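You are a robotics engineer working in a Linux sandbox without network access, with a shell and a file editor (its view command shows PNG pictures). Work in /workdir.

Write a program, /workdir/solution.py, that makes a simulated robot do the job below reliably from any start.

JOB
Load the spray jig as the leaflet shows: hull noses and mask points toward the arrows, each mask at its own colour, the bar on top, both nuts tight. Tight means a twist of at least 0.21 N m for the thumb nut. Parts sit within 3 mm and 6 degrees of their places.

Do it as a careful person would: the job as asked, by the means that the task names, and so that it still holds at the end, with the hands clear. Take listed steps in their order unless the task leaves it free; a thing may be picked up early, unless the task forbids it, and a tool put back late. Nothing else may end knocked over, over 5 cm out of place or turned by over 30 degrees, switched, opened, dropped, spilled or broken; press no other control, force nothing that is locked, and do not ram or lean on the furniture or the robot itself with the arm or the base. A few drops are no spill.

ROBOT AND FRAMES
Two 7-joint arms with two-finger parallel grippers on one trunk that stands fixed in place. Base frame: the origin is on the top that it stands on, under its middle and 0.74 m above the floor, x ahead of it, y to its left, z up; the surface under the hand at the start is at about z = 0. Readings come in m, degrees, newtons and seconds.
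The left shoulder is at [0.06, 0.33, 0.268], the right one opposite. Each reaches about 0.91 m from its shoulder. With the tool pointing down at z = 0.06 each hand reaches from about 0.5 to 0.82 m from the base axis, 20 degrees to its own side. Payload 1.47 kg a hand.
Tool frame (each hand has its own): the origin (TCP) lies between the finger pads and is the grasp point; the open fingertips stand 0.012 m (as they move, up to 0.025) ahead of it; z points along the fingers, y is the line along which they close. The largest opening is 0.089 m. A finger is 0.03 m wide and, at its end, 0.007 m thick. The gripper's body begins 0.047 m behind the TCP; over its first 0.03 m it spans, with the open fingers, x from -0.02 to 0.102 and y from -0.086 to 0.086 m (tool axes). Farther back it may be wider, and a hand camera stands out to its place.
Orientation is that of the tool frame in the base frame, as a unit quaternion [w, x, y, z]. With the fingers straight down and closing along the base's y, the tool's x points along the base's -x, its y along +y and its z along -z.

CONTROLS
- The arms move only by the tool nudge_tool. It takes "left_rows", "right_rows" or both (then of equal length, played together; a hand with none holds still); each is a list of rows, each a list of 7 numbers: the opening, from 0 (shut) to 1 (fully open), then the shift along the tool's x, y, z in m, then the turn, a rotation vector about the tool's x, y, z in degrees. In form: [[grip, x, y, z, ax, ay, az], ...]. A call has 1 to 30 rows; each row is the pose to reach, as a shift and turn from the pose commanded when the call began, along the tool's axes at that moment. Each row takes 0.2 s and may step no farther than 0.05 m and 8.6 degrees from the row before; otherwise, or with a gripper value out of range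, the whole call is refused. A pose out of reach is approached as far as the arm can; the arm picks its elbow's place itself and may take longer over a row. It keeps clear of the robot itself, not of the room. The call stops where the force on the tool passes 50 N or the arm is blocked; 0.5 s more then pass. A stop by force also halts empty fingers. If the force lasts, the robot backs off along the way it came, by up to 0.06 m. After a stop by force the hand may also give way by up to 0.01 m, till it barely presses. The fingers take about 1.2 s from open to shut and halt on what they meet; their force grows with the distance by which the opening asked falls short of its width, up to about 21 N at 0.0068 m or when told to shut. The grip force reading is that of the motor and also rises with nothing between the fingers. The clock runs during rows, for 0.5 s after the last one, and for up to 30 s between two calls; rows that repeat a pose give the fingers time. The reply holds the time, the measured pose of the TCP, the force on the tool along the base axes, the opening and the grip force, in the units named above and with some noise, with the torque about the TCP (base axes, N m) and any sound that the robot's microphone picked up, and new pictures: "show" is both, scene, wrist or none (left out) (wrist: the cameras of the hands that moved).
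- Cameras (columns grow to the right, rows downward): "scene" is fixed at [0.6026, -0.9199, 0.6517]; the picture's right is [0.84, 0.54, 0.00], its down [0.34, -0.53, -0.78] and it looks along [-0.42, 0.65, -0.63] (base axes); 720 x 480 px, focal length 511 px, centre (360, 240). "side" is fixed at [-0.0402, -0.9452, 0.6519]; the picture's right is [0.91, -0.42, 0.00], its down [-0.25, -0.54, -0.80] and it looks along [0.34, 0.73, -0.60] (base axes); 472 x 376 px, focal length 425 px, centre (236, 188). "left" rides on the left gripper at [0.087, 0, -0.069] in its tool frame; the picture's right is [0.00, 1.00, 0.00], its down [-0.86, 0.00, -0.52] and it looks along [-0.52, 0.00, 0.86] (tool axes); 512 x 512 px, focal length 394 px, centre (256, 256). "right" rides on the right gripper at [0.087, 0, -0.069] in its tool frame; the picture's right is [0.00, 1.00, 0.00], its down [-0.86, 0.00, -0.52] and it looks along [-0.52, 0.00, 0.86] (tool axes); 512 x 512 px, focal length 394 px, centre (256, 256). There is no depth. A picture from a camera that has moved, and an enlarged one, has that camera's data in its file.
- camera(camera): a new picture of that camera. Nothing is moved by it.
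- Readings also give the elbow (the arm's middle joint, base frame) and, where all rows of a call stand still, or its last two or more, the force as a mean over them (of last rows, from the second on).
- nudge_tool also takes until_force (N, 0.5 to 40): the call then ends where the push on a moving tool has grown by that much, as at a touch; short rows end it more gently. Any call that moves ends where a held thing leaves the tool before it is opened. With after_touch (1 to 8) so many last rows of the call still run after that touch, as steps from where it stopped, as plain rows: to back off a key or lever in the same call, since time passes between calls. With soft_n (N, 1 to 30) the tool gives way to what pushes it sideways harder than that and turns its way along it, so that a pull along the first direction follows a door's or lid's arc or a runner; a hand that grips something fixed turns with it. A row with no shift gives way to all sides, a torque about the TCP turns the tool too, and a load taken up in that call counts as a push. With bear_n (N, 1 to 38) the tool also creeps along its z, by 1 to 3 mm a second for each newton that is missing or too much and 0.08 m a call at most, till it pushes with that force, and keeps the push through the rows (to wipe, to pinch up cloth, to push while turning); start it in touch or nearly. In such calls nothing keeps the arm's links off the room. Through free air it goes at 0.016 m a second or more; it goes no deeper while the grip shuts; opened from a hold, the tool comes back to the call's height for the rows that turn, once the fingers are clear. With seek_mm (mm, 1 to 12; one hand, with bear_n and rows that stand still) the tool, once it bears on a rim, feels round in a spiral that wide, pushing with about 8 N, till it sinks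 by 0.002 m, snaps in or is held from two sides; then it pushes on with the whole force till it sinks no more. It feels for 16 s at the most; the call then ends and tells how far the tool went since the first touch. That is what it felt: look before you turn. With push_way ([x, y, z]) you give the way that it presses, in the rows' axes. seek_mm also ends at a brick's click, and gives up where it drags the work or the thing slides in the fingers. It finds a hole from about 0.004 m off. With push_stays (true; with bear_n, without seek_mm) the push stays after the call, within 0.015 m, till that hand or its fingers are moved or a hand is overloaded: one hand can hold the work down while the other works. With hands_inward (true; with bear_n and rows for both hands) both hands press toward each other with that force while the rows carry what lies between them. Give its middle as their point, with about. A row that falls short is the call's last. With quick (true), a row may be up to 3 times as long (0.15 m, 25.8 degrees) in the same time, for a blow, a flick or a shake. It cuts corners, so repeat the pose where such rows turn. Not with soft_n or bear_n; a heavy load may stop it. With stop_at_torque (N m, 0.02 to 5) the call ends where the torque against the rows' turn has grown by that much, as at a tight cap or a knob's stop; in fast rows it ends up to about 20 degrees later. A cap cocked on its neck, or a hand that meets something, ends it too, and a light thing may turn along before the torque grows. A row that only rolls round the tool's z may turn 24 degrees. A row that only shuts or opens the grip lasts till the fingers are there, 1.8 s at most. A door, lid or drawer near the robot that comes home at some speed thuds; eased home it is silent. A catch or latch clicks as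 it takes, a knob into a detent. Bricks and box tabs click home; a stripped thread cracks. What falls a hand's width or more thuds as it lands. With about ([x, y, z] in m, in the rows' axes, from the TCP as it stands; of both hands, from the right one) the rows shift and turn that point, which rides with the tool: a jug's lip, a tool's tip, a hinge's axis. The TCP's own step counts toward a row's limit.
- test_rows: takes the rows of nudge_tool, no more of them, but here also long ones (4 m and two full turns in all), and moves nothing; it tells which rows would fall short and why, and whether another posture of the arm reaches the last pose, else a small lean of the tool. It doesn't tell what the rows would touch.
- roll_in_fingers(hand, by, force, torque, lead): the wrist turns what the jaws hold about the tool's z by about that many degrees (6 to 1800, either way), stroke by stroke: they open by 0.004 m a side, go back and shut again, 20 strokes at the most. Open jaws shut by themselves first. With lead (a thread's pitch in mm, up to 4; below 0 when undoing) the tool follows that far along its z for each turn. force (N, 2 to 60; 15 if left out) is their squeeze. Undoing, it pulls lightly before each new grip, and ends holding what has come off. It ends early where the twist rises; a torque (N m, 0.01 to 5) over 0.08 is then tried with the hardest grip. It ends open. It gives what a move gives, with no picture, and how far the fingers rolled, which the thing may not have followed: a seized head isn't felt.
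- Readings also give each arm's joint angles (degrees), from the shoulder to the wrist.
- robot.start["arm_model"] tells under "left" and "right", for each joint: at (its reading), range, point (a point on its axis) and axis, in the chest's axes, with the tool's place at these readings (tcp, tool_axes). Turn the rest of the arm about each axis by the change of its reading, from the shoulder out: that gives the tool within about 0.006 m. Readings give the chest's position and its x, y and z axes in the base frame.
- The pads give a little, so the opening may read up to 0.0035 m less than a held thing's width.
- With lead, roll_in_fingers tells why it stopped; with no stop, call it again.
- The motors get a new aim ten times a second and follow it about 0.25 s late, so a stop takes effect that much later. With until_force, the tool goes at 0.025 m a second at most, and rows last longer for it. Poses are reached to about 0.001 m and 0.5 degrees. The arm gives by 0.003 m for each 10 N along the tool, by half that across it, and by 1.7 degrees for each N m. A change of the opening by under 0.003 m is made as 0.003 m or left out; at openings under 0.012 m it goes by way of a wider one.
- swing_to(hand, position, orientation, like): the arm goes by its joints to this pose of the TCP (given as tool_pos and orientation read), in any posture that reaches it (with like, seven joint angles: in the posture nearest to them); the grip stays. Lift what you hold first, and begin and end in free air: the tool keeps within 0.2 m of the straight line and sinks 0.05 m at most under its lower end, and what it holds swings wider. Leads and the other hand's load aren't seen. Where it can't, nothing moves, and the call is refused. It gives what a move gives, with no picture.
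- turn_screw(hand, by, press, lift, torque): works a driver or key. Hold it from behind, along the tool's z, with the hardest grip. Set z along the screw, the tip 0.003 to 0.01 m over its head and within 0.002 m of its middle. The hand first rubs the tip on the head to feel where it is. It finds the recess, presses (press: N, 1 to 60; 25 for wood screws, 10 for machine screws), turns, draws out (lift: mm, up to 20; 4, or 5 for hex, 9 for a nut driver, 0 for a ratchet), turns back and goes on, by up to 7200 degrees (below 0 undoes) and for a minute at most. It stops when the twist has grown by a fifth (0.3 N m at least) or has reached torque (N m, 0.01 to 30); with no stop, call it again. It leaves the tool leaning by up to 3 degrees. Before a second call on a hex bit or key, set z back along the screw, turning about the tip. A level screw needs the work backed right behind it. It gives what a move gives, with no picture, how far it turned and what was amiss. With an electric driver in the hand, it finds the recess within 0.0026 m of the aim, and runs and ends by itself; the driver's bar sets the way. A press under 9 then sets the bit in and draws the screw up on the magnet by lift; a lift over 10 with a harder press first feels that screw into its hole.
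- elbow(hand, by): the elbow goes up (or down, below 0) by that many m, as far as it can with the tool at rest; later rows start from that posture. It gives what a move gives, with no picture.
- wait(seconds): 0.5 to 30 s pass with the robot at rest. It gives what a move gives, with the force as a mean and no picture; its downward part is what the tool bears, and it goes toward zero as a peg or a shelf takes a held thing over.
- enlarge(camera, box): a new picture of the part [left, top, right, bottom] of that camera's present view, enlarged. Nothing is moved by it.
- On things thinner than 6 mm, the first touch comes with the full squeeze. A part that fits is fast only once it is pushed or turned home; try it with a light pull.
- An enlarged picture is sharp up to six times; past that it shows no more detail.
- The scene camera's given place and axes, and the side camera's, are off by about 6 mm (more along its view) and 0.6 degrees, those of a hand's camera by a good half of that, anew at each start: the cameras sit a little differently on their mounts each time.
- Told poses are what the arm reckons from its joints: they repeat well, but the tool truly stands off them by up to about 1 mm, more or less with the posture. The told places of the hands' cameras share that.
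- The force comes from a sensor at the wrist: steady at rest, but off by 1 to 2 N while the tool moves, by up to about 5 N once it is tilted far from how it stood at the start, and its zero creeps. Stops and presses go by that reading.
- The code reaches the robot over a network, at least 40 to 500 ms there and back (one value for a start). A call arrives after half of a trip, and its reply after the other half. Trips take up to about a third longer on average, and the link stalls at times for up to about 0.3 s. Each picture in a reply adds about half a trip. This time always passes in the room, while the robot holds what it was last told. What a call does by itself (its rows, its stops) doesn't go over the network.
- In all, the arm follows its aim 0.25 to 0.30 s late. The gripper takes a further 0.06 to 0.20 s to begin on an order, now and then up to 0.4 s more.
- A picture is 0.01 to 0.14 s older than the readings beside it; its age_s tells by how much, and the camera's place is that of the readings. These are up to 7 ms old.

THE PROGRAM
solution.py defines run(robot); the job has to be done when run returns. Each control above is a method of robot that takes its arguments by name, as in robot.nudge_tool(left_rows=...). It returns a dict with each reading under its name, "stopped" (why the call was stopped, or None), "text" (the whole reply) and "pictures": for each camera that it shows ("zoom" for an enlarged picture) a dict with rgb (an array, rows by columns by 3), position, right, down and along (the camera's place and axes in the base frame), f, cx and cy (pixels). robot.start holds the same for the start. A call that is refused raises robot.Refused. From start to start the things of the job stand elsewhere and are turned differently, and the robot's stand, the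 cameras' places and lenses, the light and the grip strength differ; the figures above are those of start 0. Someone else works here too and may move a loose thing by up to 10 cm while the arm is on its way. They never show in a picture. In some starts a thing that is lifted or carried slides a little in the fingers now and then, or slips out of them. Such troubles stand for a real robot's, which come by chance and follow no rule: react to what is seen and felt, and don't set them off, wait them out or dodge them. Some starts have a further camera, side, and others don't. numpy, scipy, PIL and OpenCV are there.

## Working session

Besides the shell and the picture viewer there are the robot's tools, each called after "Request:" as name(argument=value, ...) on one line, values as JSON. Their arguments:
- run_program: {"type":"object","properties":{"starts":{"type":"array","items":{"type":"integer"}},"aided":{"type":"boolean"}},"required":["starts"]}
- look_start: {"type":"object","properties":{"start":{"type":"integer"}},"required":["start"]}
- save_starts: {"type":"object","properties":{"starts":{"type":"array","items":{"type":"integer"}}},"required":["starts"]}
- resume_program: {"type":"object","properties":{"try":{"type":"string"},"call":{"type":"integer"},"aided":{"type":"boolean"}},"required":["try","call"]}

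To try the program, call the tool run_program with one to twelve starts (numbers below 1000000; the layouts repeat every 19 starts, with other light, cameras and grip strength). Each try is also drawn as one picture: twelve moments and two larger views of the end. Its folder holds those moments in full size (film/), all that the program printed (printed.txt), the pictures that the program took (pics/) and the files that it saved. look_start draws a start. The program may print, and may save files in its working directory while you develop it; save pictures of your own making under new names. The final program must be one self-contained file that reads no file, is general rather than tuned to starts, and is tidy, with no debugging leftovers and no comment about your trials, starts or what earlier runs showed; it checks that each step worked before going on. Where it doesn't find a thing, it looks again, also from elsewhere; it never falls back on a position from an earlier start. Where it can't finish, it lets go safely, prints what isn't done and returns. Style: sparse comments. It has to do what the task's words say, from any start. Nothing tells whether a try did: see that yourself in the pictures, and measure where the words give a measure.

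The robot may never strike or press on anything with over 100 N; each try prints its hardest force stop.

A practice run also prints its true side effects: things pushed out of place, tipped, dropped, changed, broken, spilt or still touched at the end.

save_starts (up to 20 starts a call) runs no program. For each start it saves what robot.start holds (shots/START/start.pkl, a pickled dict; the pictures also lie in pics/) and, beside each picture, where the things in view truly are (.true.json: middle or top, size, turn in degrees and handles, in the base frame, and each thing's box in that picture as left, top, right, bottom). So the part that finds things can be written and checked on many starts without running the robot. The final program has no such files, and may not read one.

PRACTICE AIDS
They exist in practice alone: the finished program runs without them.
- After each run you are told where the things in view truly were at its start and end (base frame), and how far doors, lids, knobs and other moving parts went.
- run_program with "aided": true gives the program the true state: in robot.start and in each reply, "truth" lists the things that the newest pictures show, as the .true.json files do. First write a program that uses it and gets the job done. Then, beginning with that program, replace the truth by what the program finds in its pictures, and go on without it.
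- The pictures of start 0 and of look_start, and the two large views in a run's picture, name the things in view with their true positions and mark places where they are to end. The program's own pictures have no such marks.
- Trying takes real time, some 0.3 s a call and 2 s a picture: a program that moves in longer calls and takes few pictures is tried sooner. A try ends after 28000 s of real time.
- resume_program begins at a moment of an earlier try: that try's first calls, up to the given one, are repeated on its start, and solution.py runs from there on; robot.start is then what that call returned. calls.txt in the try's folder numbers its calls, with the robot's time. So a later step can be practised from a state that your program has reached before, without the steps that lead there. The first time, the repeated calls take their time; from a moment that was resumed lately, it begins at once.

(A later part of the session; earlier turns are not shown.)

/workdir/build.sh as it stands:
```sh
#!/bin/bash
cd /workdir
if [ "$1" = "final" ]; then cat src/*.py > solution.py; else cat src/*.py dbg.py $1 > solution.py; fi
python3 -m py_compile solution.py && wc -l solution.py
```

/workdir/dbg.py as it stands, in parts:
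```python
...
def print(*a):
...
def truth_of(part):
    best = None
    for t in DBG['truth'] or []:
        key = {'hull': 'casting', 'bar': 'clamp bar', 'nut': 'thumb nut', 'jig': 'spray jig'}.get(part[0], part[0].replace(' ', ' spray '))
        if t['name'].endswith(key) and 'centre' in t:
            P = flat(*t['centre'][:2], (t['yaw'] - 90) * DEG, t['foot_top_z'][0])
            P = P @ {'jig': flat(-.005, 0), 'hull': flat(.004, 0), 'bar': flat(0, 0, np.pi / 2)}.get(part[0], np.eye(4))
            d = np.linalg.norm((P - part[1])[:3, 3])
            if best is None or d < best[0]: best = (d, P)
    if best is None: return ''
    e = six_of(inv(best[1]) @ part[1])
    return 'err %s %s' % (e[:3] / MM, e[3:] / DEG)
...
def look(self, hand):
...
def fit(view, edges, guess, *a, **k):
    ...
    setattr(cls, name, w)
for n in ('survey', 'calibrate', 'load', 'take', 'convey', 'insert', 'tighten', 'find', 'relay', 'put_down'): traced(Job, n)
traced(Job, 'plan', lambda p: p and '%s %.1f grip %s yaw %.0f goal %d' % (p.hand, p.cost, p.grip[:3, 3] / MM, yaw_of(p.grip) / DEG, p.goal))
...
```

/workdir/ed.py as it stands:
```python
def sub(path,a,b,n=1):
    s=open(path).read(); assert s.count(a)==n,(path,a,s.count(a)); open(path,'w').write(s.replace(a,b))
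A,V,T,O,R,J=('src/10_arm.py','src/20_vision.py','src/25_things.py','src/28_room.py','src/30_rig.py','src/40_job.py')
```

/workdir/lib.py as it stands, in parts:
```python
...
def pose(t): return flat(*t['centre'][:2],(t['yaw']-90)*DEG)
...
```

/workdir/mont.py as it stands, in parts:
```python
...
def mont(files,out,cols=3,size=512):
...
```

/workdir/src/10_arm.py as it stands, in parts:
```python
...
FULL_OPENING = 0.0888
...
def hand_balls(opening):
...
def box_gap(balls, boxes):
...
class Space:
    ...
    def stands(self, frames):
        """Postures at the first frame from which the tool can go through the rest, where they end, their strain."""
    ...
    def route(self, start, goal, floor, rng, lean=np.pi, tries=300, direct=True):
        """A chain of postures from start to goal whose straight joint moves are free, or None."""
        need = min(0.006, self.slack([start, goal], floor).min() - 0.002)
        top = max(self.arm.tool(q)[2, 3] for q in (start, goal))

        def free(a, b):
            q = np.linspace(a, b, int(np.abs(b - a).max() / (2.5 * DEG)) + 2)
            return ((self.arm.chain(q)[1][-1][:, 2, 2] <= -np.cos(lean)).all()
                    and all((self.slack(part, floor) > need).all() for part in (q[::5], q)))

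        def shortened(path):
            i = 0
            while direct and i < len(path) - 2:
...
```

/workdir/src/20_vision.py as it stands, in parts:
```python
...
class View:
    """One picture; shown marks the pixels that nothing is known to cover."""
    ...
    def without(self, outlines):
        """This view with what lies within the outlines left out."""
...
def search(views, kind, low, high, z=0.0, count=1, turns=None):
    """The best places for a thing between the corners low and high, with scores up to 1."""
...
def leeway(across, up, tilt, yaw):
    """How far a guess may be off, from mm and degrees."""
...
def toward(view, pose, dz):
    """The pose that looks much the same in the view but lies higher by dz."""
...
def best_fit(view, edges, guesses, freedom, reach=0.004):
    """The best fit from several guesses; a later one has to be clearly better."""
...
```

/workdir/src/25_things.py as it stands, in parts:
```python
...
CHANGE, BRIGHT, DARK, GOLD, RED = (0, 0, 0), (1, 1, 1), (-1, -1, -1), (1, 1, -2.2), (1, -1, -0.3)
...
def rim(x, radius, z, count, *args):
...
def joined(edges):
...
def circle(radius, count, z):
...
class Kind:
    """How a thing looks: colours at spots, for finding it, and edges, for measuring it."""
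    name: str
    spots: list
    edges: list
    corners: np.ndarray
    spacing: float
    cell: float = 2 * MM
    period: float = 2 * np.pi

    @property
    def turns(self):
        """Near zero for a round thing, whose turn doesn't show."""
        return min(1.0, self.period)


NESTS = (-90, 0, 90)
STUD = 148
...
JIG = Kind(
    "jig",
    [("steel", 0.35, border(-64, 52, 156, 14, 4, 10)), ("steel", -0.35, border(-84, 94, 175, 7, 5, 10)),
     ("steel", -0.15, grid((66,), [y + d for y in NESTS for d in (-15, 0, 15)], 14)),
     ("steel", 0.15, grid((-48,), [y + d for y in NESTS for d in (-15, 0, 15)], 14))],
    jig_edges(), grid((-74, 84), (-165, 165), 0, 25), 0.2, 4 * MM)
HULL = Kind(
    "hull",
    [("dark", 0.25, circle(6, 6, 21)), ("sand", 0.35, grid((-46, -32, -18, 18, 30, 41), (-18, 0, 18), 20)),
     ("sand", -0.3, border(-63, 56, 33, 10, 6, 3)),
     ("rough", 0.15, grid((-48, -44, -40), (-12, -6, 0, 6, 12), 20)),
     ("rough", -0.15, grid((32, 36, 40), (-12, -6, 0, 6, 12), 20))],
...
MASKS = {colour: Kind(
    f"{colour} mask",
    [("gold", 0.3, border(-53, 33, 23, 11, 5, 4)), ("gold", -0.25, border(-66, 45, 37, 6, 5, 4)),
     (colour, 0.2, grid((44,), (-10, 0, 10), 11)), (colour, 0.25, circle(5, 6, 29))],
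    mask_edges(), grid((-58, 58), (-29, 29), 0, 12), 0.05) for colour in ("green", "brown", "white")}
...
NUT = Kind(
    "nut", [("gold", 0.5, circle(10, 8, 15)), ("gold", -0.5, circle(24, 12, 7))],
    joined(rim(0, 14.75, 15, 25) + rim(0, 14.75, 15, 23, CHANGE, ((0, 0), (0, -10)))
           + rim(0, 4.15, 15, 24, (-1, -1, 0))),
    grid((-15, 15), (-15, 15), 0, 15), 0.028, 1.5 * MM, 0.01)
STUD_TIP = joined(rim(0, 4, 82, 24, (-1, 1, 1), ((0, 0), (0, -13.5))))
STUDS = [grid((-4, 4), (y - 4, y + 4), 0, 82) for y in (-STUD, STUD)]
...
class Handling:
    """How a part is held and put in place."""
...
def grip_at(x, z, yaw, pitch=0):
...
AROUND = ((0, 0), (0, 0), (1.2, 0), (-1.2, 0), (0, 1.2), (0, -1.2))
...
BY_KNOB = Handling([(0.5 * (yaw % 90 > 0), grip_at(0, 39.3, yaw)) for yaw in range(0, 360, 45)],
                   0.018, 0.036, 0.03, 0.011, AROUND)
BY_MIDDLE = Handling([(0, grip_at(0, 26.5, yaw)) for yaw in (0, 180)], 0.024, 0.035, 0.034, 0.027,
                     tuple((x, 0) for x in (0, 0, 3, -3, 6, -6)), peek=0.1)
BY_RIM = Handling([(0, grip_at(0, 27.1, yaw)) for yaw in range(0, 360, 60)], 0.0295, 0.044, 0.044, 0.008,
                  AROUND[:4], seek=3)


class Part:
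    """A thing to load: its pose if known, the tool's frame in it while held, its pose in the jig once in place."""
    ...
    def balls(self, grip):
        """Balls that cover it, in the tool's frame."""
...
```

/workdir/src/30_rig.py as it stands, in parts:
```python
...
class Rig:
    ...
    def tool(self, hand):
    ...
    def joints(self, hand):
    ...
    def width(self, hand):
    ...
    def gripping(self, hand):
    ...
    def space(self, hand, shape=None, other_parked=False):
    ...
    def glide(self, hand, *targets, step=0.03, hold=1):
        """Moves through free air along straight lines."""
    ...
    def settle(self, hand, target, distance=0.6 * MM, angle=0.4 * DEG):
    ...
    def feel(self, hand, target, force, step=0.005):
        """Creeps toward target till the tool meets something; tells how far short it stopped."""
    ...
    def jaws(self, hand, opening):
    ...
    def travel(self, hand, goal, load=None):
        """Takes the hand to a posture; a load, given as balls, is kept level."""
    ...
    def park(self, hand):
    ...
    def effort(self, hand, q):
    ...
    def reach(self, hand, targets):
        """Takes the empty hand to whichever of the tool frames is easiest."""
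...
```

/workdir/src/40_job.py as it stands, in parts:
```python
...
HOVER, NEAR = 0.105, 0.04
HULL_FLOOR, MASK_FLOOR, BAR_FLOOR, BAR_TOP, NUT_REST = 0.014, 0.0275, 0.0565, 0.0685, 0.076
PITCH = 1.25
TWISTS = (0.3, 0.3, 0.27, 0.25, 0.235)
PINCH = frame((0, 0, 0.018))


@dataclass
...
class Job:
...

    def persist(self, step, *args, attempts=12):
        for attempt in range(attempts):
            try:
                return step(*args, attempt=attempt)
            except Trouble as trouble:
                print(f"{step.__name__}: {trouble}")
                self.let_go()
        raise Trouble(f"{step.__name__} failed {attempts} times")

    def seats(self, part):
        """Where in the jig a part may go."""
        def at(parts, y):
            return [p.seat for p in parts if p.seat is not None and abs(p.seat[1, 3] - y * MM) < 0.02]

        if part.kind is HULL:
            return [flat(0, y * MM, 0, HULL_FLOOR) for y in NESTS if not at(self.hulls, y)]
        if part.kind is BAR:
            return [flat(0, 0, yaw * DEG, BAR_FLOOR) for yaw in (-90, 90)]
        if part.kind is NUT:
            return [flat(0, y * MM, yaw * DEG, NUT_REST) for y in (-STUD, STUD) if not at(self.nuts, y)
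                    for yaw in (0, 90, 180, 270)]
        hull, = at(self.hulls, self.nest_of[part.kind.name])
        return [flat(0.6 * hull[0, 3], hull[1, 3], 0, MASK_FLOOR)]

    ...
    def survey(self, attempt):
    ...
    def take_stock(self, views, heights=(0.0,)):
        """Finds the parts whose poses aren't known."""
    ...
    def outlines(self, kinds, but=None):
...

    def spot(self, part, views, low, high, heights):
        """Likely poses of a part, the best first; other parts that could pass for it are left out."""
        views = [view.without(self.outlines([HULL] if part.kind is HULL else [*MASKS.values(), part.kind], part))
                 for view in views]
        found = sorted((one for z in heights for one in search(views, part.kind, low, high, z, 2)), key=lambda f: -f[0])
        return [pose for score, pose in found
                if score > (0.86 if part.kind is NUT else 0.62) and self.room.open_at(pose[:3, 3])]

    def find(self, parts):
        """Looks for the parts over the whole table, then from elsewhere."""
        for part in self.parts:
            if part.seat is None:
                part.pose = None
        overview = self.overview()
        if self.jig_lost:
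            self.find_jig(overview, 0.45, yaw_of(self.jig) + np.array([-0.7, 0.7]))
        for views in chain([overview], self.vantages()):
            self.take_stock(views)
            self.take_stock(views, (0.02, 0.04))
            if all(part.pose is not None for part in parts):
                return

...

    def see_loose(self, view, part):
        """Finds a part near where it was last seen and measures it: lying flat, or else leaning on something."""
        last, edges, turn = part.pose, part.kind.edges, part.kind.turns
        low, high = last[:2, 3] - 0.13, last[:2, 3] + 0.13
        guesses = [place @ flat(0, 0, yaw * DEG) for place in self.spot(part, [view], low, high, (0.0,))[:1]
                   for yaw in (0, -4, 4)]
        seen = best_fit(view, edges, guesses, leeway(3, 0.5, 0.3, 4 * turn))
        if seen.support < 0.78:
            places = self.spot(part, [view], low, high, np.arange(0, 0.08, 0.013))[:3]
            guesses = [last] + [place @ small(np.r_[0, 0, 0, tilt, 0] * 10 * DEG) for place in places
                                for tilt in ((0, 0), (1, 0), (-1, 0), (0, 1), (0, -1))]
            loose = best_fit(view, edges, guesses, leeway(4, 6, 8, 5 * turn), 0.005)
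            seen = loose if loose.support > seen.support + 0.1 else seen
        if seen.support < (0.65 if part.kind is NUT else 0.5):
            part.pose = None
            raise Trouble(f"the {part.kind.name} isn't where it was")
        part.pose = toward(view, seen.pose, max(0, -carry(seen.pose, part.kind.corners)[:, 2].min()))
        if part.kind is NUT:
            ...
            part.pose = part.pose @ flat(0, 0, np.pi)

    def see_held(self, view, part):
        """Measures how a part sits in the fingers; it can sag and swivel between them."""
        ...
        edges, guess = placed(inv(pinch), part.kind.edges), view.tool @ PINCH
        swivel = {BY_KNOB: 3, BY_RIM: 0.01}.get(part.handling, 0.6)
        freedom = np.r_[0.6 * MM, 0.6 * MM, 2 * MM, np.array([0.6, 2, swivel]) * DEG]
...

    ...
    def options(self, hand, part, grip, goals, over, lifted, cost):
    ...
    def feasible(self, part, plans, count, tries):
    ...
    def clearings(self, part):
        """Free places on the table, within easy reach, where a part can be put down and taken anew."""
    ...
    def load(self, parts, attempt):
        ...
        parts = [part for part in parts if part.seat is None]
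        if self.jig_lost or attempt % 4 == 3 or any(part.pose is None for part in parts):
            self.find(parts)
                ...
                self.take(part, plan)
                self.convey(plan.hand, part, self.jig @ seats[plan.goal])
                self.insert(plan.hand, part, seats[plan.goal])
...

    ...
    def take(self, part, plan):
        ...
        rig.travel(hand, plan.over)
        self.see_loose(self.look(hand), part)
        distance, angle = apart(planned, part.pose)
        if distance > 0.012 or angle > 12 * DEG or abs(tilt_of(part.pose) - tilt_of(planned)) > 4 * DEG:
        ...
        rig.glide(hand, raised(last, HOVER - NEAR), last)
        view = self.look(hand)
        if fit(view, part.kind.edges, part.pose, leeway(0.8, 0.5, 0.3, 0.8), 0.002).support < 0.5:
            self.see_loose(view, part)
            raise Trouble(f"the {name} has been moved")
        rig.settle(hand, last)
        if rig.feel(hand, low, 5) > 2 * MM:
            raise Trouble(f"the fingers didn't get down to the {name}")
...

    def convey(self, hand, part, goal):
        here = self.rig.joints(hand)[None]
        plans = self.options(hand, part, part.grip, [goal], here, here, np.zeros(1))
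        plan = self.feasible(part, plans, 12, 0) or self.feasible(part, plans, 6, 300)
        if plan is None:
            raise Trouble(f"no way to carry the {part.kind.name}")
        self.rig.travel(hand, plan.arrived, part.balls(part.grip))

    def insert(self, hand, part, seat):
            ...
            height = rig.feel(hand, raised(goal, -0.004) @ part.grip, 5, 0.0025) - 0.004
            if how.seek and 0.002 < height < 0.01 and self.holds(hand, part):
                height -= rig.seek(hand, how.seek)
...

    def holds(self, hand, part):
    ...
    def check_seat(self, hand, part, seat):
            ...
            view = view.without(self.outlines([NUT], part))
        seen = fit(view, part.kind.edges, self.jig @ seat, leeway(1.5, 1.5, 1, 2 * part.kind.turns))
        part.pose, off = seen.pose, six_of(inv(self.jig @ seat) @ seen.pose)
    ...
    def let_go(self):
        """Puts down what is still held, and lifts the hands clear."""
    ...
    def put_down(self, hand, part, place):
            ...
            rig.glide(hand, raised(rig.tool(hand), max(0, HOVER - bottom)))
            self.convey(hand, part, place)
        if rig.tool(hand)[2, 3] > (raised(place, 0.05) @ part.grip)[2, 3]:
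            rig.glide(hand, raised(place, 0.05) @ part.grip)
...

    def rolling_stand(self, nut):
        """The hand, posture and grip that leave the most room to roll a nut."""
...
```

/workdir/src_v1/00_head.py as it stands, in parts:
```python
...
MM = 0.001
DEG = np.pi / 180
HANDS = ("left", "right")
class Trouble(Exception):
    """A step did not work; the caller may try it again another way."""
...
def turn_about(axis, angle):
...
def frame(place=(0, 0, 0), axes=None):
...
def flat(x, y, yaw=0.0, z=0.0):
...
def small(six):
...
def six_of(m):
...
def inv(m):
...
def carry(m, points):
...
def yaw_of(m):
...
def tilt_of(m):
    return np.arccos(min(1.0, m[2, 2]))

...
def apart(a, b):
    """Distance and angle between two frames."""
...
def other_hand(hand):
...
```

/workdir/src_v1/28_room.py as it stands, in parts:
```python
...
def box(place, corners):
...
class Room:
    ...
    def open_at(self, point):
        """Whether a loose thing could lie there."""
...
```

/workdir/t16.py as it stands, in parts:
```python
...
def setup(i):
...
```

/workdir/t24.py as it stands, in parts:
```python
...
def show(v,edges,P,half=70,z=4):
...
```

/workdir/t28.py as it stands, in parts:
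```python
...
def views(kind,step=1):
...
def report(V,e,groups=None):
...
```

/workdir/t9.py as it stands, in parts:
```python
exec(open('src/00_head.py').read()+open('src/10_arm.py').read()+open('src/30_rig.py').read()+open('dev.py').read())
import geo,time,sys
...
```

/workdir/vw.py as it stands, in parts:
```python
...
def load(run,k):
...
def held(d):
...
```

```bash
cd /workdir && python3 - <<'EOF'
from vw import *
for run in ('024_start71','024_start61','024_start73'):
  last=None
  for f in sorted(glob.glob(f'runs/{run}/v*.pkl')):
    d=pickle.load(open(f,'rb'))
    j=[t['centre'][:2] for t in d['state'].get('truth',[]) if t['name']=='spray jig']
    if j and j!=last: print(run,f[-8:],d['n'],j); last=j
ims=[load('024_start75',k)['view'].rgb[...,::-1].astype(np.uint8) for k in (16,17,18)]
d=load('024_start75',17); print(held(d),d['state']['left_tool_pos'],d['state']['left_width'])
mont(ims,'v/a.png',3,512)
EOF
grep -n "tighten\|roll\|see_nut" runs/024_start71/log.txt | cut -c1-170
```

```text
024_start71 v001.pkl 5 [[0.262, 0.18]]
024_start71 v070.pkl 330 [[0.262, 0.178]]
024_start61 v001.pkl 5 [[0.312, 0.18]]
024_start61 v072.pkl 369 [[0.311, 0.18]]
024_start73 v001.pkl 5 [[0.312, 0.18]]
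024_start73 v081.pkl 354 [[0.311, 0.18]]
{'name': 'plain sand casting', 'centre': [0.162, 0.405, 0.113], 'size': [0.05, 0.104, 0.022], 'yaw': -82.0, 'tilt': 20, 'foot_top_z': [0.084, 0.142]} [0.1695, 0.405, 0.1404] 0.0502
133:#265 t=422 tighten nut {'attempt': 0}
135:      v063 see_nut nut 0.99/2 moved [-0.1 -0.4 -0.9] [ 0.  -0.  -0.1] err [-1.1  0.2 -1.5] [  0.    0.  -55.2]
137:   #271 t=471 roll_in_fingers: fingers rolled: 540.0 | strokes: 5
138:   #271 roll -> left [ 32.  -9.  23. 150.   7.  38.   5.] right [  1. -25.  -0.  75.  -0. 100.   0.] (0.0s)
139:   #278 t=519 roll_in_fingers: fingers rolled: 540.0 | strokes: 5
140:   #278 roll -> left [ 30.  -8.  26. 149.   5.  39.   6.] right [  1. -25.  -0.  75.  -0. 100.   0.] (0.0s)
141:   #285 t=567 roll_in_fingers: fingers rolled: 540.0 | strokes: 5
142:   #285 roll -> left [ 30.  -8.  26. 149.   6.  39.   5.] right [  1. -25.  -0.  75.  -0. 100.   0.] (0.0s)
143:   #292 t=615 roll_in_fingers: fingers rolled: 540.0 | strokes: 5
144:   #292 roll -> left [ 29.  -8.  26. 149.   6.  39.   6.] right [  1. -25.  -0.  75.  -0. 100.   0.] (0.0s)
145:   #295 t=630 roll_in_fingers: fingers rolled: 10.0 | strokes: 2 | stopped: the twist at the wrist rose to the torque asked for
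146:   #295 roll -> left [ 31.  -8.  25. 150.   6.  38. -13.] right [  1. -25.  -0.  75.  -0. 100.   0.] (0.0s)
148:      v064 see_nut nut 1.00/2 moved [ 0.1  0.  -6.5] [ 0.  0. -0.] err [-1. -0. -1.] [  0.    0.  -42.2]
168:#330 t=687 tighten nut {'attempt': 0}
170:      v071 see_nut nut 1.00/2 moved [0.1 0.8 2.2] [-0.2 -0.   0.1] err [0.4 1.  1.3] [  0.    0.  -15.7]
172:   #340 t=732 roll_in_fingers: fingers rolled: 540.0 | strokes: 4
173:   #340 roll -> left [  0. -25.  -0.  75.  -0. 100.   0.] right [ 81.  54. -16.  58.  13.  70. 157.] (0.0s)
174:   #347 t=774 roll_in_fingers: fingers rolled: 540.0 | strokes: 4
175:   #347 roll -> left [  0. -25.  -0.  75.  -0. 100.   0.] right [ 80.  53. -13.  59.  11.  68. 158.] (0.0s)
176:   #355 t=818 roll_in_fingers: fingers rolled: 540.0 | strokes: 4
177:   #355 roll -> left [  0. -25.  -0.  75.  -0. 100.   0.] right [ 79.  53. -12.  59.  10.  68. 159.] (0.0s)
178:   #363 t=861 roll_in_fingers: fingers rolled: 540.0 | strokes: 4
179:   #363 roll -> left [  0. -25.  -0.  75.  -0. 100.   0.] right [ 78.  53. -11.  59.  10.  68. 158.] (0.0s)
180:   #367 t=895 roll_in_fingers: fingers rolled: 123.0 | strokes: 4 | stopped: the twist at the wrist rose to the torque asked for
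181:   #367 roll -> left [  0. -25.  -0.  75.  -0. 100.   0.] right [69. 53.  7. 59. -6. 68. 59.] (0.0s)
183:      v072 see_nut nut 1.00/2 moved [ 0.3 -0.9 -8.4] [ 0.  0. -0.] err [ 0.4  0.2 -0.1] [ 0.   0.  -4.8]
```

View /workdir/v/a.png

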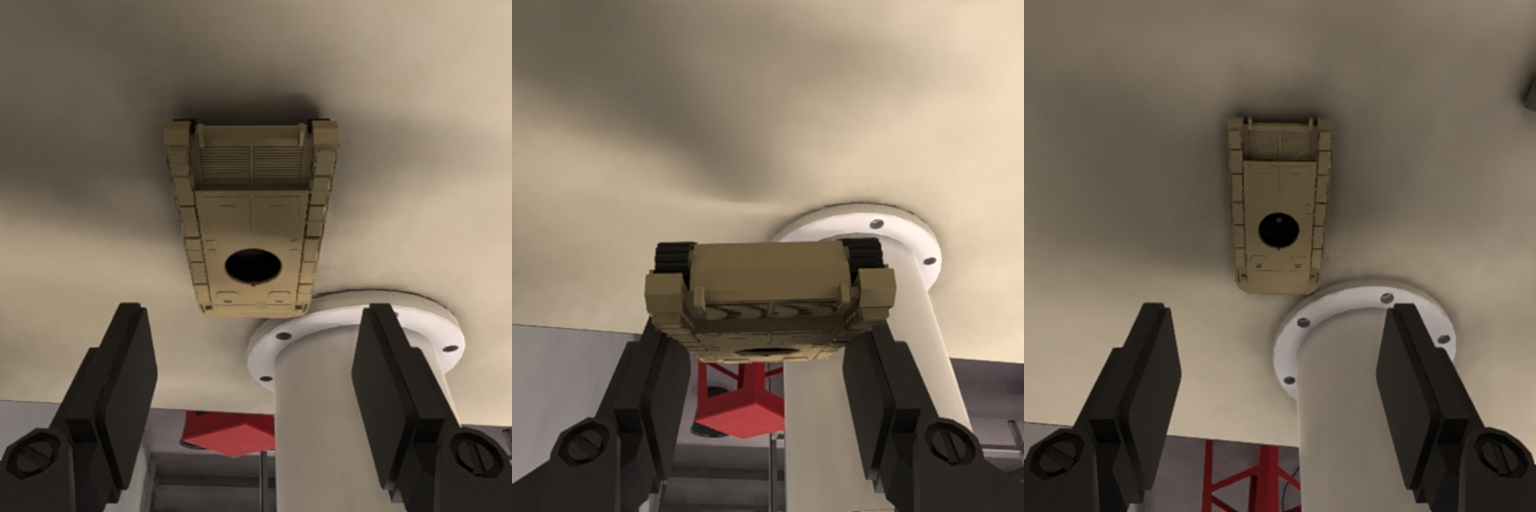

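```bash
cd /workdir && cat > t31.py <<'EOF'
from t28 import *
V=[]
for k in (116,117,118,119,124,125,128,129,136,137,146,147):
    d=load('024_start74',k); v=d['view']; P=flat(*[p[1] for p in d['parts'] if p[0]=='nut' and p[3] is None][0][:2,3]); 
    P=search([v],NUT,P[:2,3]-.03,P[:2,3]+.03)[0]; print(round(P[0],2),end=' '); V.append((k,v,P[1],leeway(3,.5,.3,.01)))
print()
def mk(rc,rh): return joined(rim(0,14.75,10,19)+rim(0,14.75,10,17,CHANGE,((0,0),(0,-10)))+rim(0,rc,15,20)+rim(0,rh,15,16,(-1,-1,0)))
G=[('top',19),('sil',17),('collar',20),('hole',16)]
report(V,mk(8.85,4.6),G); report(V,mk(8.7,4.9),G); print('as upright'); report(V,NUT.edges)
W=[x for x in views('t',2) if x[0][2]=='table']; print(len(W),'upright as upturned'); 
print(np.percentile([fit(v,mk(8.85,4.6),P,leeway(3,.5,.3,.01)).support for _,v,P,_ in W],(0,50,100)))
print(np.percentile([fit(v,NUT.edges,P,leeway(3,.5,.3,.01)).support for _,v,P,_ in V],(0,50,100)))
EOF
export OMP_NUM_THREADS=1 OPENBLAS_NUM_THREADS=1; python3 t31.py; grep -n "^#4[89]\|^#50" runs/024_start74/log.txt | head -20
cat > t32.py <<'EOF'
from t16 import *
job,L=setup(17); rig=job.rig
for H0 in [(0.25,0,.35),(0.3,0,.42),(0.2,0,.42),(0.35,0,.45)]:
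  for tilt in (90,60,45):
    s=f'{H0} {tilt} '
    # left gives: nut axis (head side) points to -y, raised by 90-tilt
    H=frame(H0,turn_about(0,tilt*DEG))
    for hand,base in (('left',H@frame(axes=turn_about(0,np.pi))),('right',H)):
        r=[]
        for yaw in range(0,360,90):
            T=base@grip_at(0,30,yaw); q,_,c=rig.space(hand,hand_balls(.03),True).stands([T@frame((0,0,-.08)),T])
            r.append(np.min(c+rig.effort(hand,q)) if len(q) else np.inf)
        s+=f'{hand} {np.array(r)} '
    print(s)
EOF
python3 t32.py
```

```text
1.0 1.0 1.0 1.0 1.0 1.0 1.0 1.0 1.0 1.0 1.0 1.0 
support [0.21 0.26 0.35 0.38] err [1.02 2.96 3.19] worst [147, 117, 137]
   top        clear 0.94  median +0.00  mad 0.33
   sil        clear 0.91  median -0.05  mad 0.34
   collar     clear 0.91  median -0.12  mad 0.41
   hole       clear 0.72  median +0.09  mad 0.59
support [0.26 0.29 0.32 0.4 ] err [1.13 2.86 3.1 ] worst [147, 129, 118]
   top        clear 0.96  median +0.02  mad 0.48
   sil        clear 0.91  median -0.06  mad 0.37
   collar     clear 0.91  median -0.08  mad 0.42
   hole       clear 0.75  median -0.07  mad 0.69
as upright
support [0.4  0.41 0.42 0.43] err [0.61 1.69 1.76] worst [124, 117, 125]
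32 upright as upturned
[0.19 0.44 0.56]
[0.31 0.42 0.54]
236:#485 t=1069 put_down left nut 
237:#486 t=1070 load  {'attempt': 1}
238:#486 t=1070 find  
239:#496 t=1088 plan nut 
241:#496 t=1088 take nut 
245:#503 t=1103 load  {'attempt': 2}
246:#503 t=1103 plan nut 
248:#503 t=1103 take nut 
252:#508 t=1114 load  {'attempt': 3}
253:#508 t=1114 find  
(0.25, 0, 0.35) 90 left [6.16 6.13 5.94 5.97] right [6.14 5.95 6.04 6.22] 
(0.25, 0, 0.35) 60 left [inf inf inf inf] right [1.52 1.69 3.38 1.71] 
(0.25, 0, 0.35) 45 left [inf inf inf inf] right [1.24 1.37 1.74 1.43] 
(0.3, 0, 0.42) 90 left [3.76 3.95 3.99 3.8 ] right [5.19 5.   5.   5.19] 
(0.3, 0, 0.42) 60 left [inf inf inf inf] right [1.23 1.4  2.17 1.42] 
(0.3, 0, 0.42) 45 left [6.59 6.47 6.65  inf] right [0.97 1.09 1.59 1.16] 
(0.2, 0, 0.42) 90 left [6.19 5.85 5.72 5.91] right [inf inf inf inf] 
(0.2, 0, 0.42) 60 left [inf inf inf inf] right [1.42 1.55 1.96 1.61] 
(0.2, 0, 0.42) 45 left [inf inf inf inf] right [1.16 1.24 1.46 1.35] 
(0.35, 0, 0.45) 90 left [2.53 2.66 3.35 2.72] right [2.52 2.7  3.39 2.64] 
(0.35, 0, 0.45) 60 left [3.73 3.68 3.87 3.91] right [1.09 1.26 2.24 1.28] 
(0.35, 0, 0.45) 45 left [3.53 3.45 3.64 3.82] right [0.8  0.93 1.62 0.99] 
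```

```bash
cd /workdir && cat >> t31.py <<'EOF'
print('---')
import itertools
best=[]
for h1,h2,rc,rh in itertools.product((8,9,10,11),(15,16,17,18),(8.85,),(4.6,)):
    e=joined(rim(0,14.75,h1,19)+rim(0,14.75,h1,17,CHANGE,((0,0),(0,-h1)))+rim(0,rc,h2,20)+rim(0,rh,h2,16,(-1,-1,0)))
    best.append((np.mean([fit(v,e,P,leeway(3,.5,.3,.01)).support for _,v,P,_ in V[:6]]),h1,h2))
print(sorted(best)[::-1][:4])
from t24 import show
ims=[]
for k,v,P,fr in V[:2]+V[4:6]:
    e=mk(8.85,4.6); f=best_fit(v,e,[P@small((0,0,0,a*DEG,b*DEG,0)) for a in(0,-15,15) for b in(0,-15,15)],leeway(3,3,15,.01)); print(k,f.support,six_of(f.pose)[:3]/MM,f.pose[:2,2]/DEG)
    ims.append(show(v,e,f.pose,50,5))
mont(ims,'v/a.png',4,400)
EOF
export OMP_NUM_THREADS=1 OPENBLAS_NUM_THREADS=1; python3 t31.py | sed -n '/---/,$p'
```

```text
---
[(np.float64(0.7453703703703703), 11, 15), (np.float64(0.726851851851852), 11, 16), (np.float64(0.7199074074074074), 11, 17), (np.float64(0.7013888888888888), 10, 15)]
116 0.9583333333333334 [ 389.12 -120.98   -0.12] [ 0.18 -0.17]
117 0.5972222222222222 [ 388.35 -118.49    0.89] [ 11.39 -29.68]
124 0.875 [ 389.2  -121.15   -0.27] [ 0.22 -0.46]
125 0.7916666666666666 [ 389.2  -121.21   -0.64] [ 0.39 -0.36]
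```

View /workdir/v/a.png

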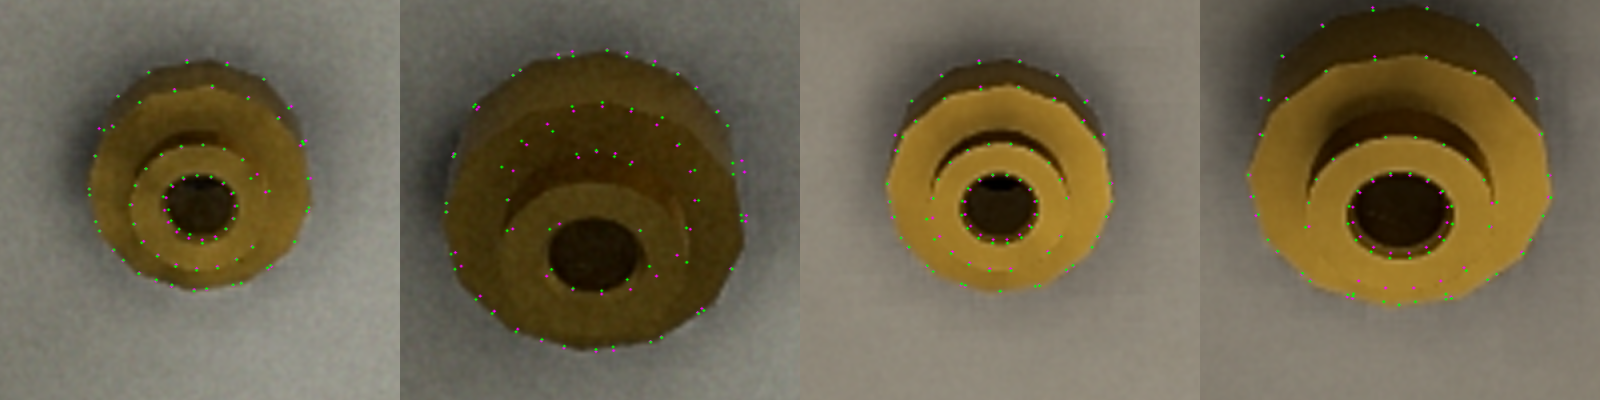

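```bash
cd /workdir && cat > solution.py <<'EOF'
import numpy as np
def run(robot):
    s=robot.start; print(s['left_tool_pos'],s['left_contact_force'],s['left_moment'],s['left_width'])
    r=robot.nudge_tool(left_rows=[[0,0,0,0,0,0,0]]*3,bear_n=8,seek_mm=4,show='wrist')
    print(r['t'],r['left_tool_pos'],r['left_orientation'],r['left_moment'],r.get('the left tool went since the first touch'),r['stopped'])
    print([t for t in r['truth'] if t['name'] in('clamp bar','spray jig')])
EOF
```

```text
(no output)
```

Request:
resume_program(try="024_start69", call=233, aided=true)

```text
start 69: the program ran to its end; ended at 364 s after 1 calls; force stops 0; side effects: jig bar is still touched; picture: runs/025_start69/film.png
truly, at the start (base frame, m): spray jig middle [0.312, 0.18, 0.041], turned -90.0 degrees; plain sand casting middle [0.219, 0.428, 0.011], turned -11.0 degrees; green spray mask middle [0.459, -0.307, 0.015], turned 130.0 degrees; plain sand casting middle [0.483, 0.531, 0.011], turned -51.0 degrees; brown spray mask middle [0.255, -0.051, 0.015], turned 87.0 degrees; plain sand casting middle [0.336, 0.555, 0.011], turned -90.0 degrees; white spray mask middle [0.365, -0.169, 0.015], turned 91.0 degrees; clamp bar middle [0.441, 0.18, 0.006], turned -90.0 degrees; thumb nut middle [0.336, 0.441, 0.008], turned -161.0 degrees; thumb nut middle [0.575, -0.058, 0.008], turned -115.0 degrees; spray jig leaflet middle [0.591, 0.211, 0.133], turned -83.0 degrees; green paint jar middle [0.656, -0.14, 0.036], turned -102.0 degrees; brown paint jar middle [0.668, -0.215, 0.036], turned -88.0 degrees; white paint jar middle [0.656, -0.29, 0.036], turned -74.0 degrees
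truly, at the end (base frame, m): spray jig middle [0.312, 0.18, 0.041], turned -90.0 degrees; plain sand casting middle [0.32, 0.271, 0.025], turned -90.0 degrees; green spray mask middle [0.317, 0.271, 0.042], turned -90.0 degrees; plain sand casting middle [0.321, 0.09, 0.025], turned -90.0 degrees; brown spray mask middle [0.317, 0.18, 0.042], turned -90.0 degrees; plain sand casting middle [0.321, 0.18, 0.025], turned -90.0 degrees; white spray mask middle [0.317, 0.09, 0.042], turned -90.0 degrees; clamp bar middle [0.317, 0.181, 0.063], turned -90.0 degrees; thumb nut middle [0.336, 0.441, 0.008], turned -161.0 degrees; thumb nut middle [0.575, -0.058, 0.008], turned -115.0 degrees; spray jig leaflet middle [0.591, 0.211, 0.133], turned -83.0 degrees
[0.3166, 0.1791, 0.0908] [0.5, -2.5, -3.6] [0.08, 0.08, 0.0] 0.024
363.6 [0.3167, 0.1789, 0.0807] [0.001, 0.71, -0.705, 0.004] [-0.02, 0.01, -0.09] [-0.0009, -0.0004, -0.0028] stopped in row 3 (left hand): it sank and bears again, or is held from two sides; the commanded pose is now the measured one
[{'name': 'spray jig', 'centre': [0.312, 0.18, 0.041], 'size': [0.33, 0.158, 0.083], 'yaw': -90.0, 'tilt': 0, 'foot_top_z': [0.0, 0.083]}, {'name': 'clamp bar', 'centre': [0.317, 0.181, 0.063], 'size': [0.33, 0.024, 0.012], 'yaw': -90.0, 'tilt': 0, 'foot_top_z': [0.057, 0.069]}]
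```

Request:
resume_program(try="024_start69", call=254, aided=true)

```text
start 69: the program ran to its end; ended at 383 s after 1 calls; force stops 0; side effects: jig bar is still touched; picture: runs/026_start69/film.png
truly, at the start (base frame, m): spray jig middle [0.312, 0.18, 0.041], turned -90.0 degrees; plain sand casting middle [0.219, 0.428, 0.011], turned -11.0 degrees; green spray mask middle [0.459, -0.307, 0.015], turned 130.0 degrees; plain sand casting middle [0.483, 0.531, 0.011], turned -51.0 degrees; brown spray mask middle [0.255, -0.051, 0.015], turned 87.0 degrees; plain sand casting middle [0.336, 0.555, 0.011], turned -90.0 degrees; white spray mask middle [0.365, -0.169, 0.015], turned 91.0 degrees; clamp bar middle [0.441, 0.18, 0.006], turned -90.0 degrees; thumb nut middle [0.336, 0.441, 0.008], turned -161.0 degrees; thumb nut middle [0.575, -0.058, 0.008], turned -115.0 degrees; spray jig leaflet middle [0.591, 0.211, 0.133], turned -83.0 degrees; green paint jar middle [0.656, -0.14, 0.036], turned -102.0 degrees; brown paint jar middle [0.668, -0.215, 0.036], turned -88.0 degrees; white paint jar middle [0.656, -0.29, 0.036], turned -74.0 degrees
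truly, at the end (base frame, m): spray jig middle [0.312, 0.18, 0.041], turned -90.0 degrees; plain sand casting middle [0.32, 0.271, 0.025], turned -90.0 degrees; green spray mask middle [0.317, 0.271, 0.042], turned -90.0 degrees; plain sand casting middle [0.321, 0.09, 0.025], turned -90.0 degrees; brown spray mask middle [0.317, 0.18, 0.042], turned -90.0 degrees; plain sand casting middle [0.321, 0.18, 0.025], turned -90.0 degrees; white spray mask middle [0.317, 0.09, 0.042], turned -90.0 degrees; clamp bar middle [0.318, 0.181, 0.063], turned -90.0 degrees; thumb nut middle [0.336, 0.441, 0.008], turned -161.0 degrees; thumb nut middle [0.575, -0.058, 0.008], turned -115.0 degrees; spray jig leaflet middle [0.591, 0.211, 0.133], turned -83.0 degrees
[0.3174, 0.1834, 0.1097] [0.3, -0.4, -1.9] [-0.09, 0.03, 0.01] 0.024
383.0 [0.3177, 0.1794, 0.0834] [0.001, -0.706, 0.708, 0.004] [-0.01, 0.02, -0.01] [-0.0006, -0.0035, -0.0262] stopped in row 3 (left hand): it sank and bears again, or is held from two sides; the commanded pose is now the measured one
[{'name': 'spray jig', 'centre': [0.312, 0.18, 0.041], 'size': [0.33, 0.158, 0.083], 'yaw': -90.0, 'tilt': 0, 'foot_top_z': [0.0, 0.083]}, {'name': 'clamp bar', 'centre': [0.317, 0.181, 0.063], 'size': [0.33, 0.024, 0.012], 'yaw': -90.0, 'tilt': 0, 'foot_top_z': [0.057, 0.069]}]
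```

```bash
cd /workdir && python3 - <<'EOF'
from ed import *
sub(T,'''STUD_TIP =''','''UPTURNED = Kind(
    "upturned nut", [("gold", 0.5, circle(12, 8, 10)), ("gold", -0.5, circle(21, 12, 5))],
    joined(rim(0, 14.75, 10, 25) + rim(0, 14.75, 10, 17, CHANGE, ((0, 0), (0, -10))) + rim(0, 8.85, 15, 14)
           + rim(0, 4.9, 15, 16, (-1, -1, 0))),
    NUT.corners, 0.028, 1.5 * MM, 0.01)
STUD_TIP =''')
sub(T,"tuple((x, 0) for x in (0, 0, 3, -3, 6, -6)), peek=0.1)","((0, 0), (0, 0), (3, 0), (-3, 0)), peek=0.1, seek=4)")
sub(T,'''                  AROUND[:4], seek=3)
''','''                  AROUND[:4], seek=3)
BY_COLLAR = Handling([(0, grip_at(0, 35.7, yaw)) for yaw in range(0, 360, 60)], 0.018, 0.032, 0.032, 0.0, ())
''')
sub(A,'''        top = max(self.arm.tool(q)[2, 3] for q in (start, goal))
''','''        ends = [self.arm.tool(q) for q in (start, goal)]
        top = max(end[2, 3] for end in ends)
        lean = min(np.pi, max(lean, *(np.pi - tilt_of(end) + 2 * DEG for end in ends)))
''')
sub('src/00_head.py',"return np.arccos(min(1.0, m[2, 2]))","return np.arccos(np.clip(m[2, 2], -1, 1))")
sub(J,'''PINCH = frame((0, 0, 0.018))
''','''PINCH = frame((0, 0, 0.018))
MEETING = (0.35, 0, 0.45)
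''')
sub(J,"HULL_FLOOR, MASK_FLOOR,","PLATE, MASK_FLOOR,")
sub(J,"0, HULL_FLOOR)","0, PLATE)")
sub(J,"attempts=12","attempts=16")
sub(J,"attempt % 4 == 3","attempt % 6 == 5")
sub(J,"self.take_stock(views, (0.02, 0.04))","self.take_stock(views, (PLATE, 0.04))")
sub(J,'''    def spot(self, part, views, low, high, heights):
        """Likely poses of a part, the best first; other parts that could pass for it are left out."""
        views = [view.without(self.outlines([HULL] if part.kind is HULL else [*MASKS.values(), part.kind], part))
                 for view in views]
        found = sorted((one for z in heights for one in search(views, part.kind, low, high, z, 2)), key=lambda f: -f[0])
        return [pose for score, pose in found
                if score > (0.86 if part.kind is NUT else 0.62) and self.room.open_at(pose[:3, 3])]
''','''    def ground(self, pose):
        """The height of what is under a place: the table or the jig's plate."""
        return PLATE * (box_gap(np.r_[pose[:2, 3], 0.01, 0][None, None], [box(self.jig, JIG.corners)])[0] < 0)

    def spot(self, part, views, low, high, heights):
        """Likely poses of a part, the best first; other parts that could pass for it are left out."""
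        views = [view.without(self.outlines([HULL] if part.kind is HULL else [*MASKS.values(), NUT], part))
                 for view in views]
        found = sorted((one for z in heights for one in search(views, part.kind, low, high, z, 2)), key=lambda f: -f[0])
        return [pose for score, pose in found if score > (0.86 if part.kind.round else 0.62)
                and self.room.open_at(pose[:3, 3]) and pose[2, 3] >= self.ground(pose)]
''')
sub(T,'''    @property
    def turns(self):
        """Near zero for a round thing, whose turn doesn't show."""
        return min(1.0, self.period)
''','''    @property
    def round(self):
        return self.period < 1

    def leeway(self, across, up, tilt, yaw):
        return leeway(across, up, tilt, 0.01 if self.round else yaw)
''')
a=open(J).read(); i=a.index('    def see_loose'); j=a.index('    def see_held')
open(J,'w').write(a[:i]+'''    def see_flat(self, view, part, kind):
        """Fits a kind of thing, lying flat, near where a part was last seen."""
        near = part.pose[:2, 3]
        nudges = [(0, 0, 0), (0, 0, -4), (0, 0, 4)] if not kind.round else [(0, 0, 0), *circle(2.5, 6, 0) / MM]
        guesses = [place @ flat(x * MM, y * MM, yaw * DEG)
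                   for place in self.spot(part, [view], near - 0.13, near + 0.13, [self.ground(part.pose)])[:1]
                   for x, y, yaw in nudges]
        return best_fit(view, kind.edges, guesses, kind.leeway(3, 0.5, 0.3, 4))

    def see_loose(self, view, part):
        """Measures a part near where it was last seen: lying flat, or else leaning on something."""
        last, kind = part.pose, part.kind
        seen = self.see_flat(view, part, kind)
        if seen.support < 0.78:
            places = self.spot(part, [view], last[:2, 3] - 0.13, last[:2, 3] + 0.13, np.arange(6) * PLATE)[:3]
            guesses = [last] + [place @ small(np.r_[0, 0, 0, tilt, 0] * 10 * DEG) for place in places
                                for tilt in ((0, 0), (1, 0), (-1, 0), (0, 1), (0, -1))]
            loose = best_fit(view, kind.edges, guesses, kind.leeway(4, 6, 8, 5), 0.005)
            seen = loose if loose.support > seen.support + 0.1 else seen
        if seen.support < (0.65 if kind.round else 0.5):
            part.pose = None
            raise Trouble(f"the {kind.name} isn't where it was")
        part.pose = toward(view, seen.pose, max(0, -carry(seen.pose, kind.corners)[:, 2].min()))
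        turn = yaw_of(inv(part.pose) @ last)
        part.pose = part.pose @ flat(0, 0, round(turn / kind.period) * kind.period)

'''+a[j:])
sub(J,"swivel = {BY_KNOB: 3, BY_RIM: 0.01}.get(part.handling, 0.6)","swivel = 0.01 if part.kind.round else 3 if part.handling is BY_KNOB else 0.6")
sub(J,"leeway(1.5, 1.5, 1, 2 * part.kind.turns))","part.kind.leeway(1.5, 1.5, 1, 2))")
sub(J,'''        self.see_loose(self.look(hand), part)
        distance, angle''','''        view = self.look(hand)
        if part.kind is NUT and self.see_flat(view, part, UPTURNED).support > 0.72:
            self.turn_over(part)
            raise Trouble("the nut lay upside down")
        self.see_loose(view, part)
        distance, angle''')
sub(J,"self.convey(plan.hand, part, self.jig @ seats[plan.goal])","self.convey(plan.hand, part, [self.jig @ seats[plan.goal]])")
sub(J,'''    def convey(self, hand, part, goal):
        here = self.rig.joints(hand)[None]
        plans = self.options(hand, part, part.grip, [goal], here, here, np.zeros(1))
        plan = self.feasible(part, plans, 12, 0) or self.feasible(part, plans, 6, 300)
        if plan is None:
            raise Trouble(f"no way to carry the {part.kind.name}")
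        self.rig.travel(hand, plan.arrived, part.balls(part.grip))
''','''    def convey(self, hand, part, goals):
        """Carries a part till it hovers over the first of the goals that can be reached, and tells which."""
        here = self.rig.joints(hand)[None]
        for goal in goals:
            plans = self.options(hand, part, part.grip, [goal], here, here, np.zeros(1))
            plan = self.feasible(part, plans, 12, 0) or self.feasible(part, plans, 6, 300)
            if plan:
                self.rig.travel(hand, plan.arrived, part.balls(part.grip))
                return goal
        raise Trouble(f"no way to carry the {part.kind.name}")
''')
sub(J,"            self.convey(hand, part, place)\n","            place = self.convey(hand, part, [place, *self.clearings(part)])\n")
sub(J,"if how.seek and 0.002 < height < 0.01 and","if how.seek and 0.002 < height < how.depth + 0.002 and")
sub(J,'''    def rolling_stand(self, nut):''','''    def turn_over(self, nut):
        """Takes an upturned nut by its collar and passes it to the other hand, which gets it by the head."""
        rig, upturned, place = self.rig, Part(UPTURNED, BY_COLLAR), nut.pose
        upturned.pose, nut.pose = place, None
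        plan = self.plan(upturned, [place])
        if plan is None:
            raise Trouble("the upturned nut is out of reach")
        self.take(upturned, plan)
        giver, taker = plan.hand, other_hand(plan.hand)
        offered = frame(MEETING, turn_about(0, -np.sign(rig.arms[giver].shoulder[1]) * 90 * DEG))
        rig.reach(giver, [offered @ flat(0, 0, yaw * DEG) @ upturned.grip for yaw in (0, 90, 180, 270)])
        self.see_held(self.look(giver), upturned)
        upright = upturned.pose @ flat(0, 0, yaw_of(upturned.grip)) @ frame((0, 0, 0.015), turn_about(0, np.pi))
        grips = [grip_at(0, 31.5, yaw) for yaw in (90, 270)]
        rig.jaws(taker, BY_RIM.opening)
        rig.reach(taker, [upright @ frame((0, 0, 0.08)) @ grip for grip in grips])
        nut.grip = min(grips, key=lambda grip: apart(upright @ grip, rig.tool(taker))[1])
        rig.settle(taker, upright @ frame((0, 0, 0.02)) @ nut.grip)
        rig.feel(taker, upright @ nut.grip, 4)
        rig.jaws(taker, 0.0)
        done = self.holds(taker, nut)
        if done:
            nut.pose, self.held = upright, (taker, nut, place)
        leaving = giver if done else taker
        rig.jaws(leaving, BY_RIM.opening)
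        rig.glide(leaving, rig.tool(leaving) @ frame((0, 0, -0.08)))
        rig.park(leaving)

    def rolling_stand(self, nut):''')
EOF
sed -i "s/'relay', 'put_down')/'relay', 'put_down', 'turn_over')/; s/'nut': 'thumb nut',/'nut': 'thumb nut', 'upturned nut': 'thumb nut',/" dbg.py
cat > x_resume.py <<'EOF'


# ---- resume from the pickles of an earlier run
import glob as _glob
def restore(robot, run, k):
    base = '/workdir/runs/%s/' % run
    D = [pickle.load(open(f, 'rb')) for f in sorted(_glob.glob(base + 'v*.pkl'))[:k]]
    first = pickle.load(open('/workdir/shots/0/start.pkl', 'rb'))
    class P:
        Refused = robot.Refused
        start = first
        def __getattr__(s, n): return getattr(robot, n)
    job = Job(P()); job.rig.state = robot.start
    job.rig.aim = {h: job.rig.tool(h) for h in HANDS}
    job.rig.grip = {h: 0.0 if job.rig.gripping(h) else min(1, job.rig.width(h) / FULL_OPENING) for h in HANDS}
    for d in D: job.eyes[d['hand']].error, job.eyes[d['hand']].cast = d['error'], d['cast']
    job.room.survey([View(job.eyes[d['hand']], d['pic'], d['state'][d['hand'] + '_tool_pos'], d['state'][d['hand'] + '_width']) for d in D[:4]])
    job.jig = D[-1]['jig']
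    for p, (n, pose, grip, seat) in zip(job.parts, D[-1]['parts']): p.pose, p.grip, p.seat = pose, grip, seat
    job.nest_of = {m.name: y for m, y in zip(MASKS.values(), (90, 0, -90))}
    return job
EOF
cat x_resume.py > x1.py; cat >> x1.py <<'EOF'
def run(robot):
    job = restore(robot, '024_start74', 116)
    job.persist(job.load, job.nuts, attempts=4)
    job.let_go()
EOF
./build.sh x1.py
```

```text
1827 solution.py
```

Request:
resume_program(try="024_start74", call=496, aided=true)

```text
start 74: the program ran to its end; ended at 1202 s after 64 calls; force stops 0; side effects: none; picture: runs/027_start74/film.png
truly, at the start (base frame, m): spray jig middle [0.262, 0.18, 0.041], turned -90.0 degrees; plain sand casting middle [0.47, 0.471, 0.011], turned 110.0 degrees; green spray mask middle [0.28, -0.273, 0.015], turned -1.0 degrees; plain sand casting middle [0.139, 0.536, 0.011], turned -25.0 degrees; brown spray mask middle [0.331, -0.047, 0.015], turned -84.0 degrees; plain sand casting middle [0.215, 0.698, 0.011], turned -132.0 degrees; white spray mask middle [0.241, -0.126, 0.015], turned 91.0 degrees; clamp bar middle [0.403, 0.202, 0.006], turned -87.0 degrees; thumb nut middle [0.26, 0.396, 0.008], turned 109.0 degrees; thumb nut middle [0.442, -0.133, 0.008], turned 169.0 degrees; green paint jar middle [0.606, -0.14, 0.036], turned -102.0 degrees; spray jig leaflet middle [0.549, 0.18, 0.133], turned -86.0 degrees; brown paint jar middle [0.618, -0.215, 0.036], turned -88.0 degrees; white paint jar middle [0.606, -0.29, 0.036], turned -74.0 degrees
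truly, at the end (base frame, m): spray jig middle [0.262, 0.18, 0.041], turned -90.0 degrees; plain sand casting middle [0.271, 0.27, 0.025], turned -90.0 degrees; green spray mask middle [0.267, 0.271, 0.042], turned -90.0 degrees; plain sand casting middle [0.27, 0.18, 0.025], turned -90.0 degrees; brown spray mask middle [0.266, 0.18, 0.042], turned -90.0 degrees; plain sand casting middle [0.271, 0.09, 0.025], turned -90.0 degrees; white spray mask middle [0.267, 0.091, 0.042], turned -90.0 degrees; clamp bar middle [0.266, 0.179, 0.063], turned -90.0 degrees; thumb nut middle [0.267, 0.328, 0.076], turned 95.0 degrees; thumb nut middle [0.267, 0.032, 0.084], turned 12.0 degrees; spray jig leaflet middle [0.549, 0.18, 0.133], turned -86.0 degrees; green paint jar middle [0.606, -0.14, 0.036], turned -102.0 degrees
load: the nut lay upside down
```

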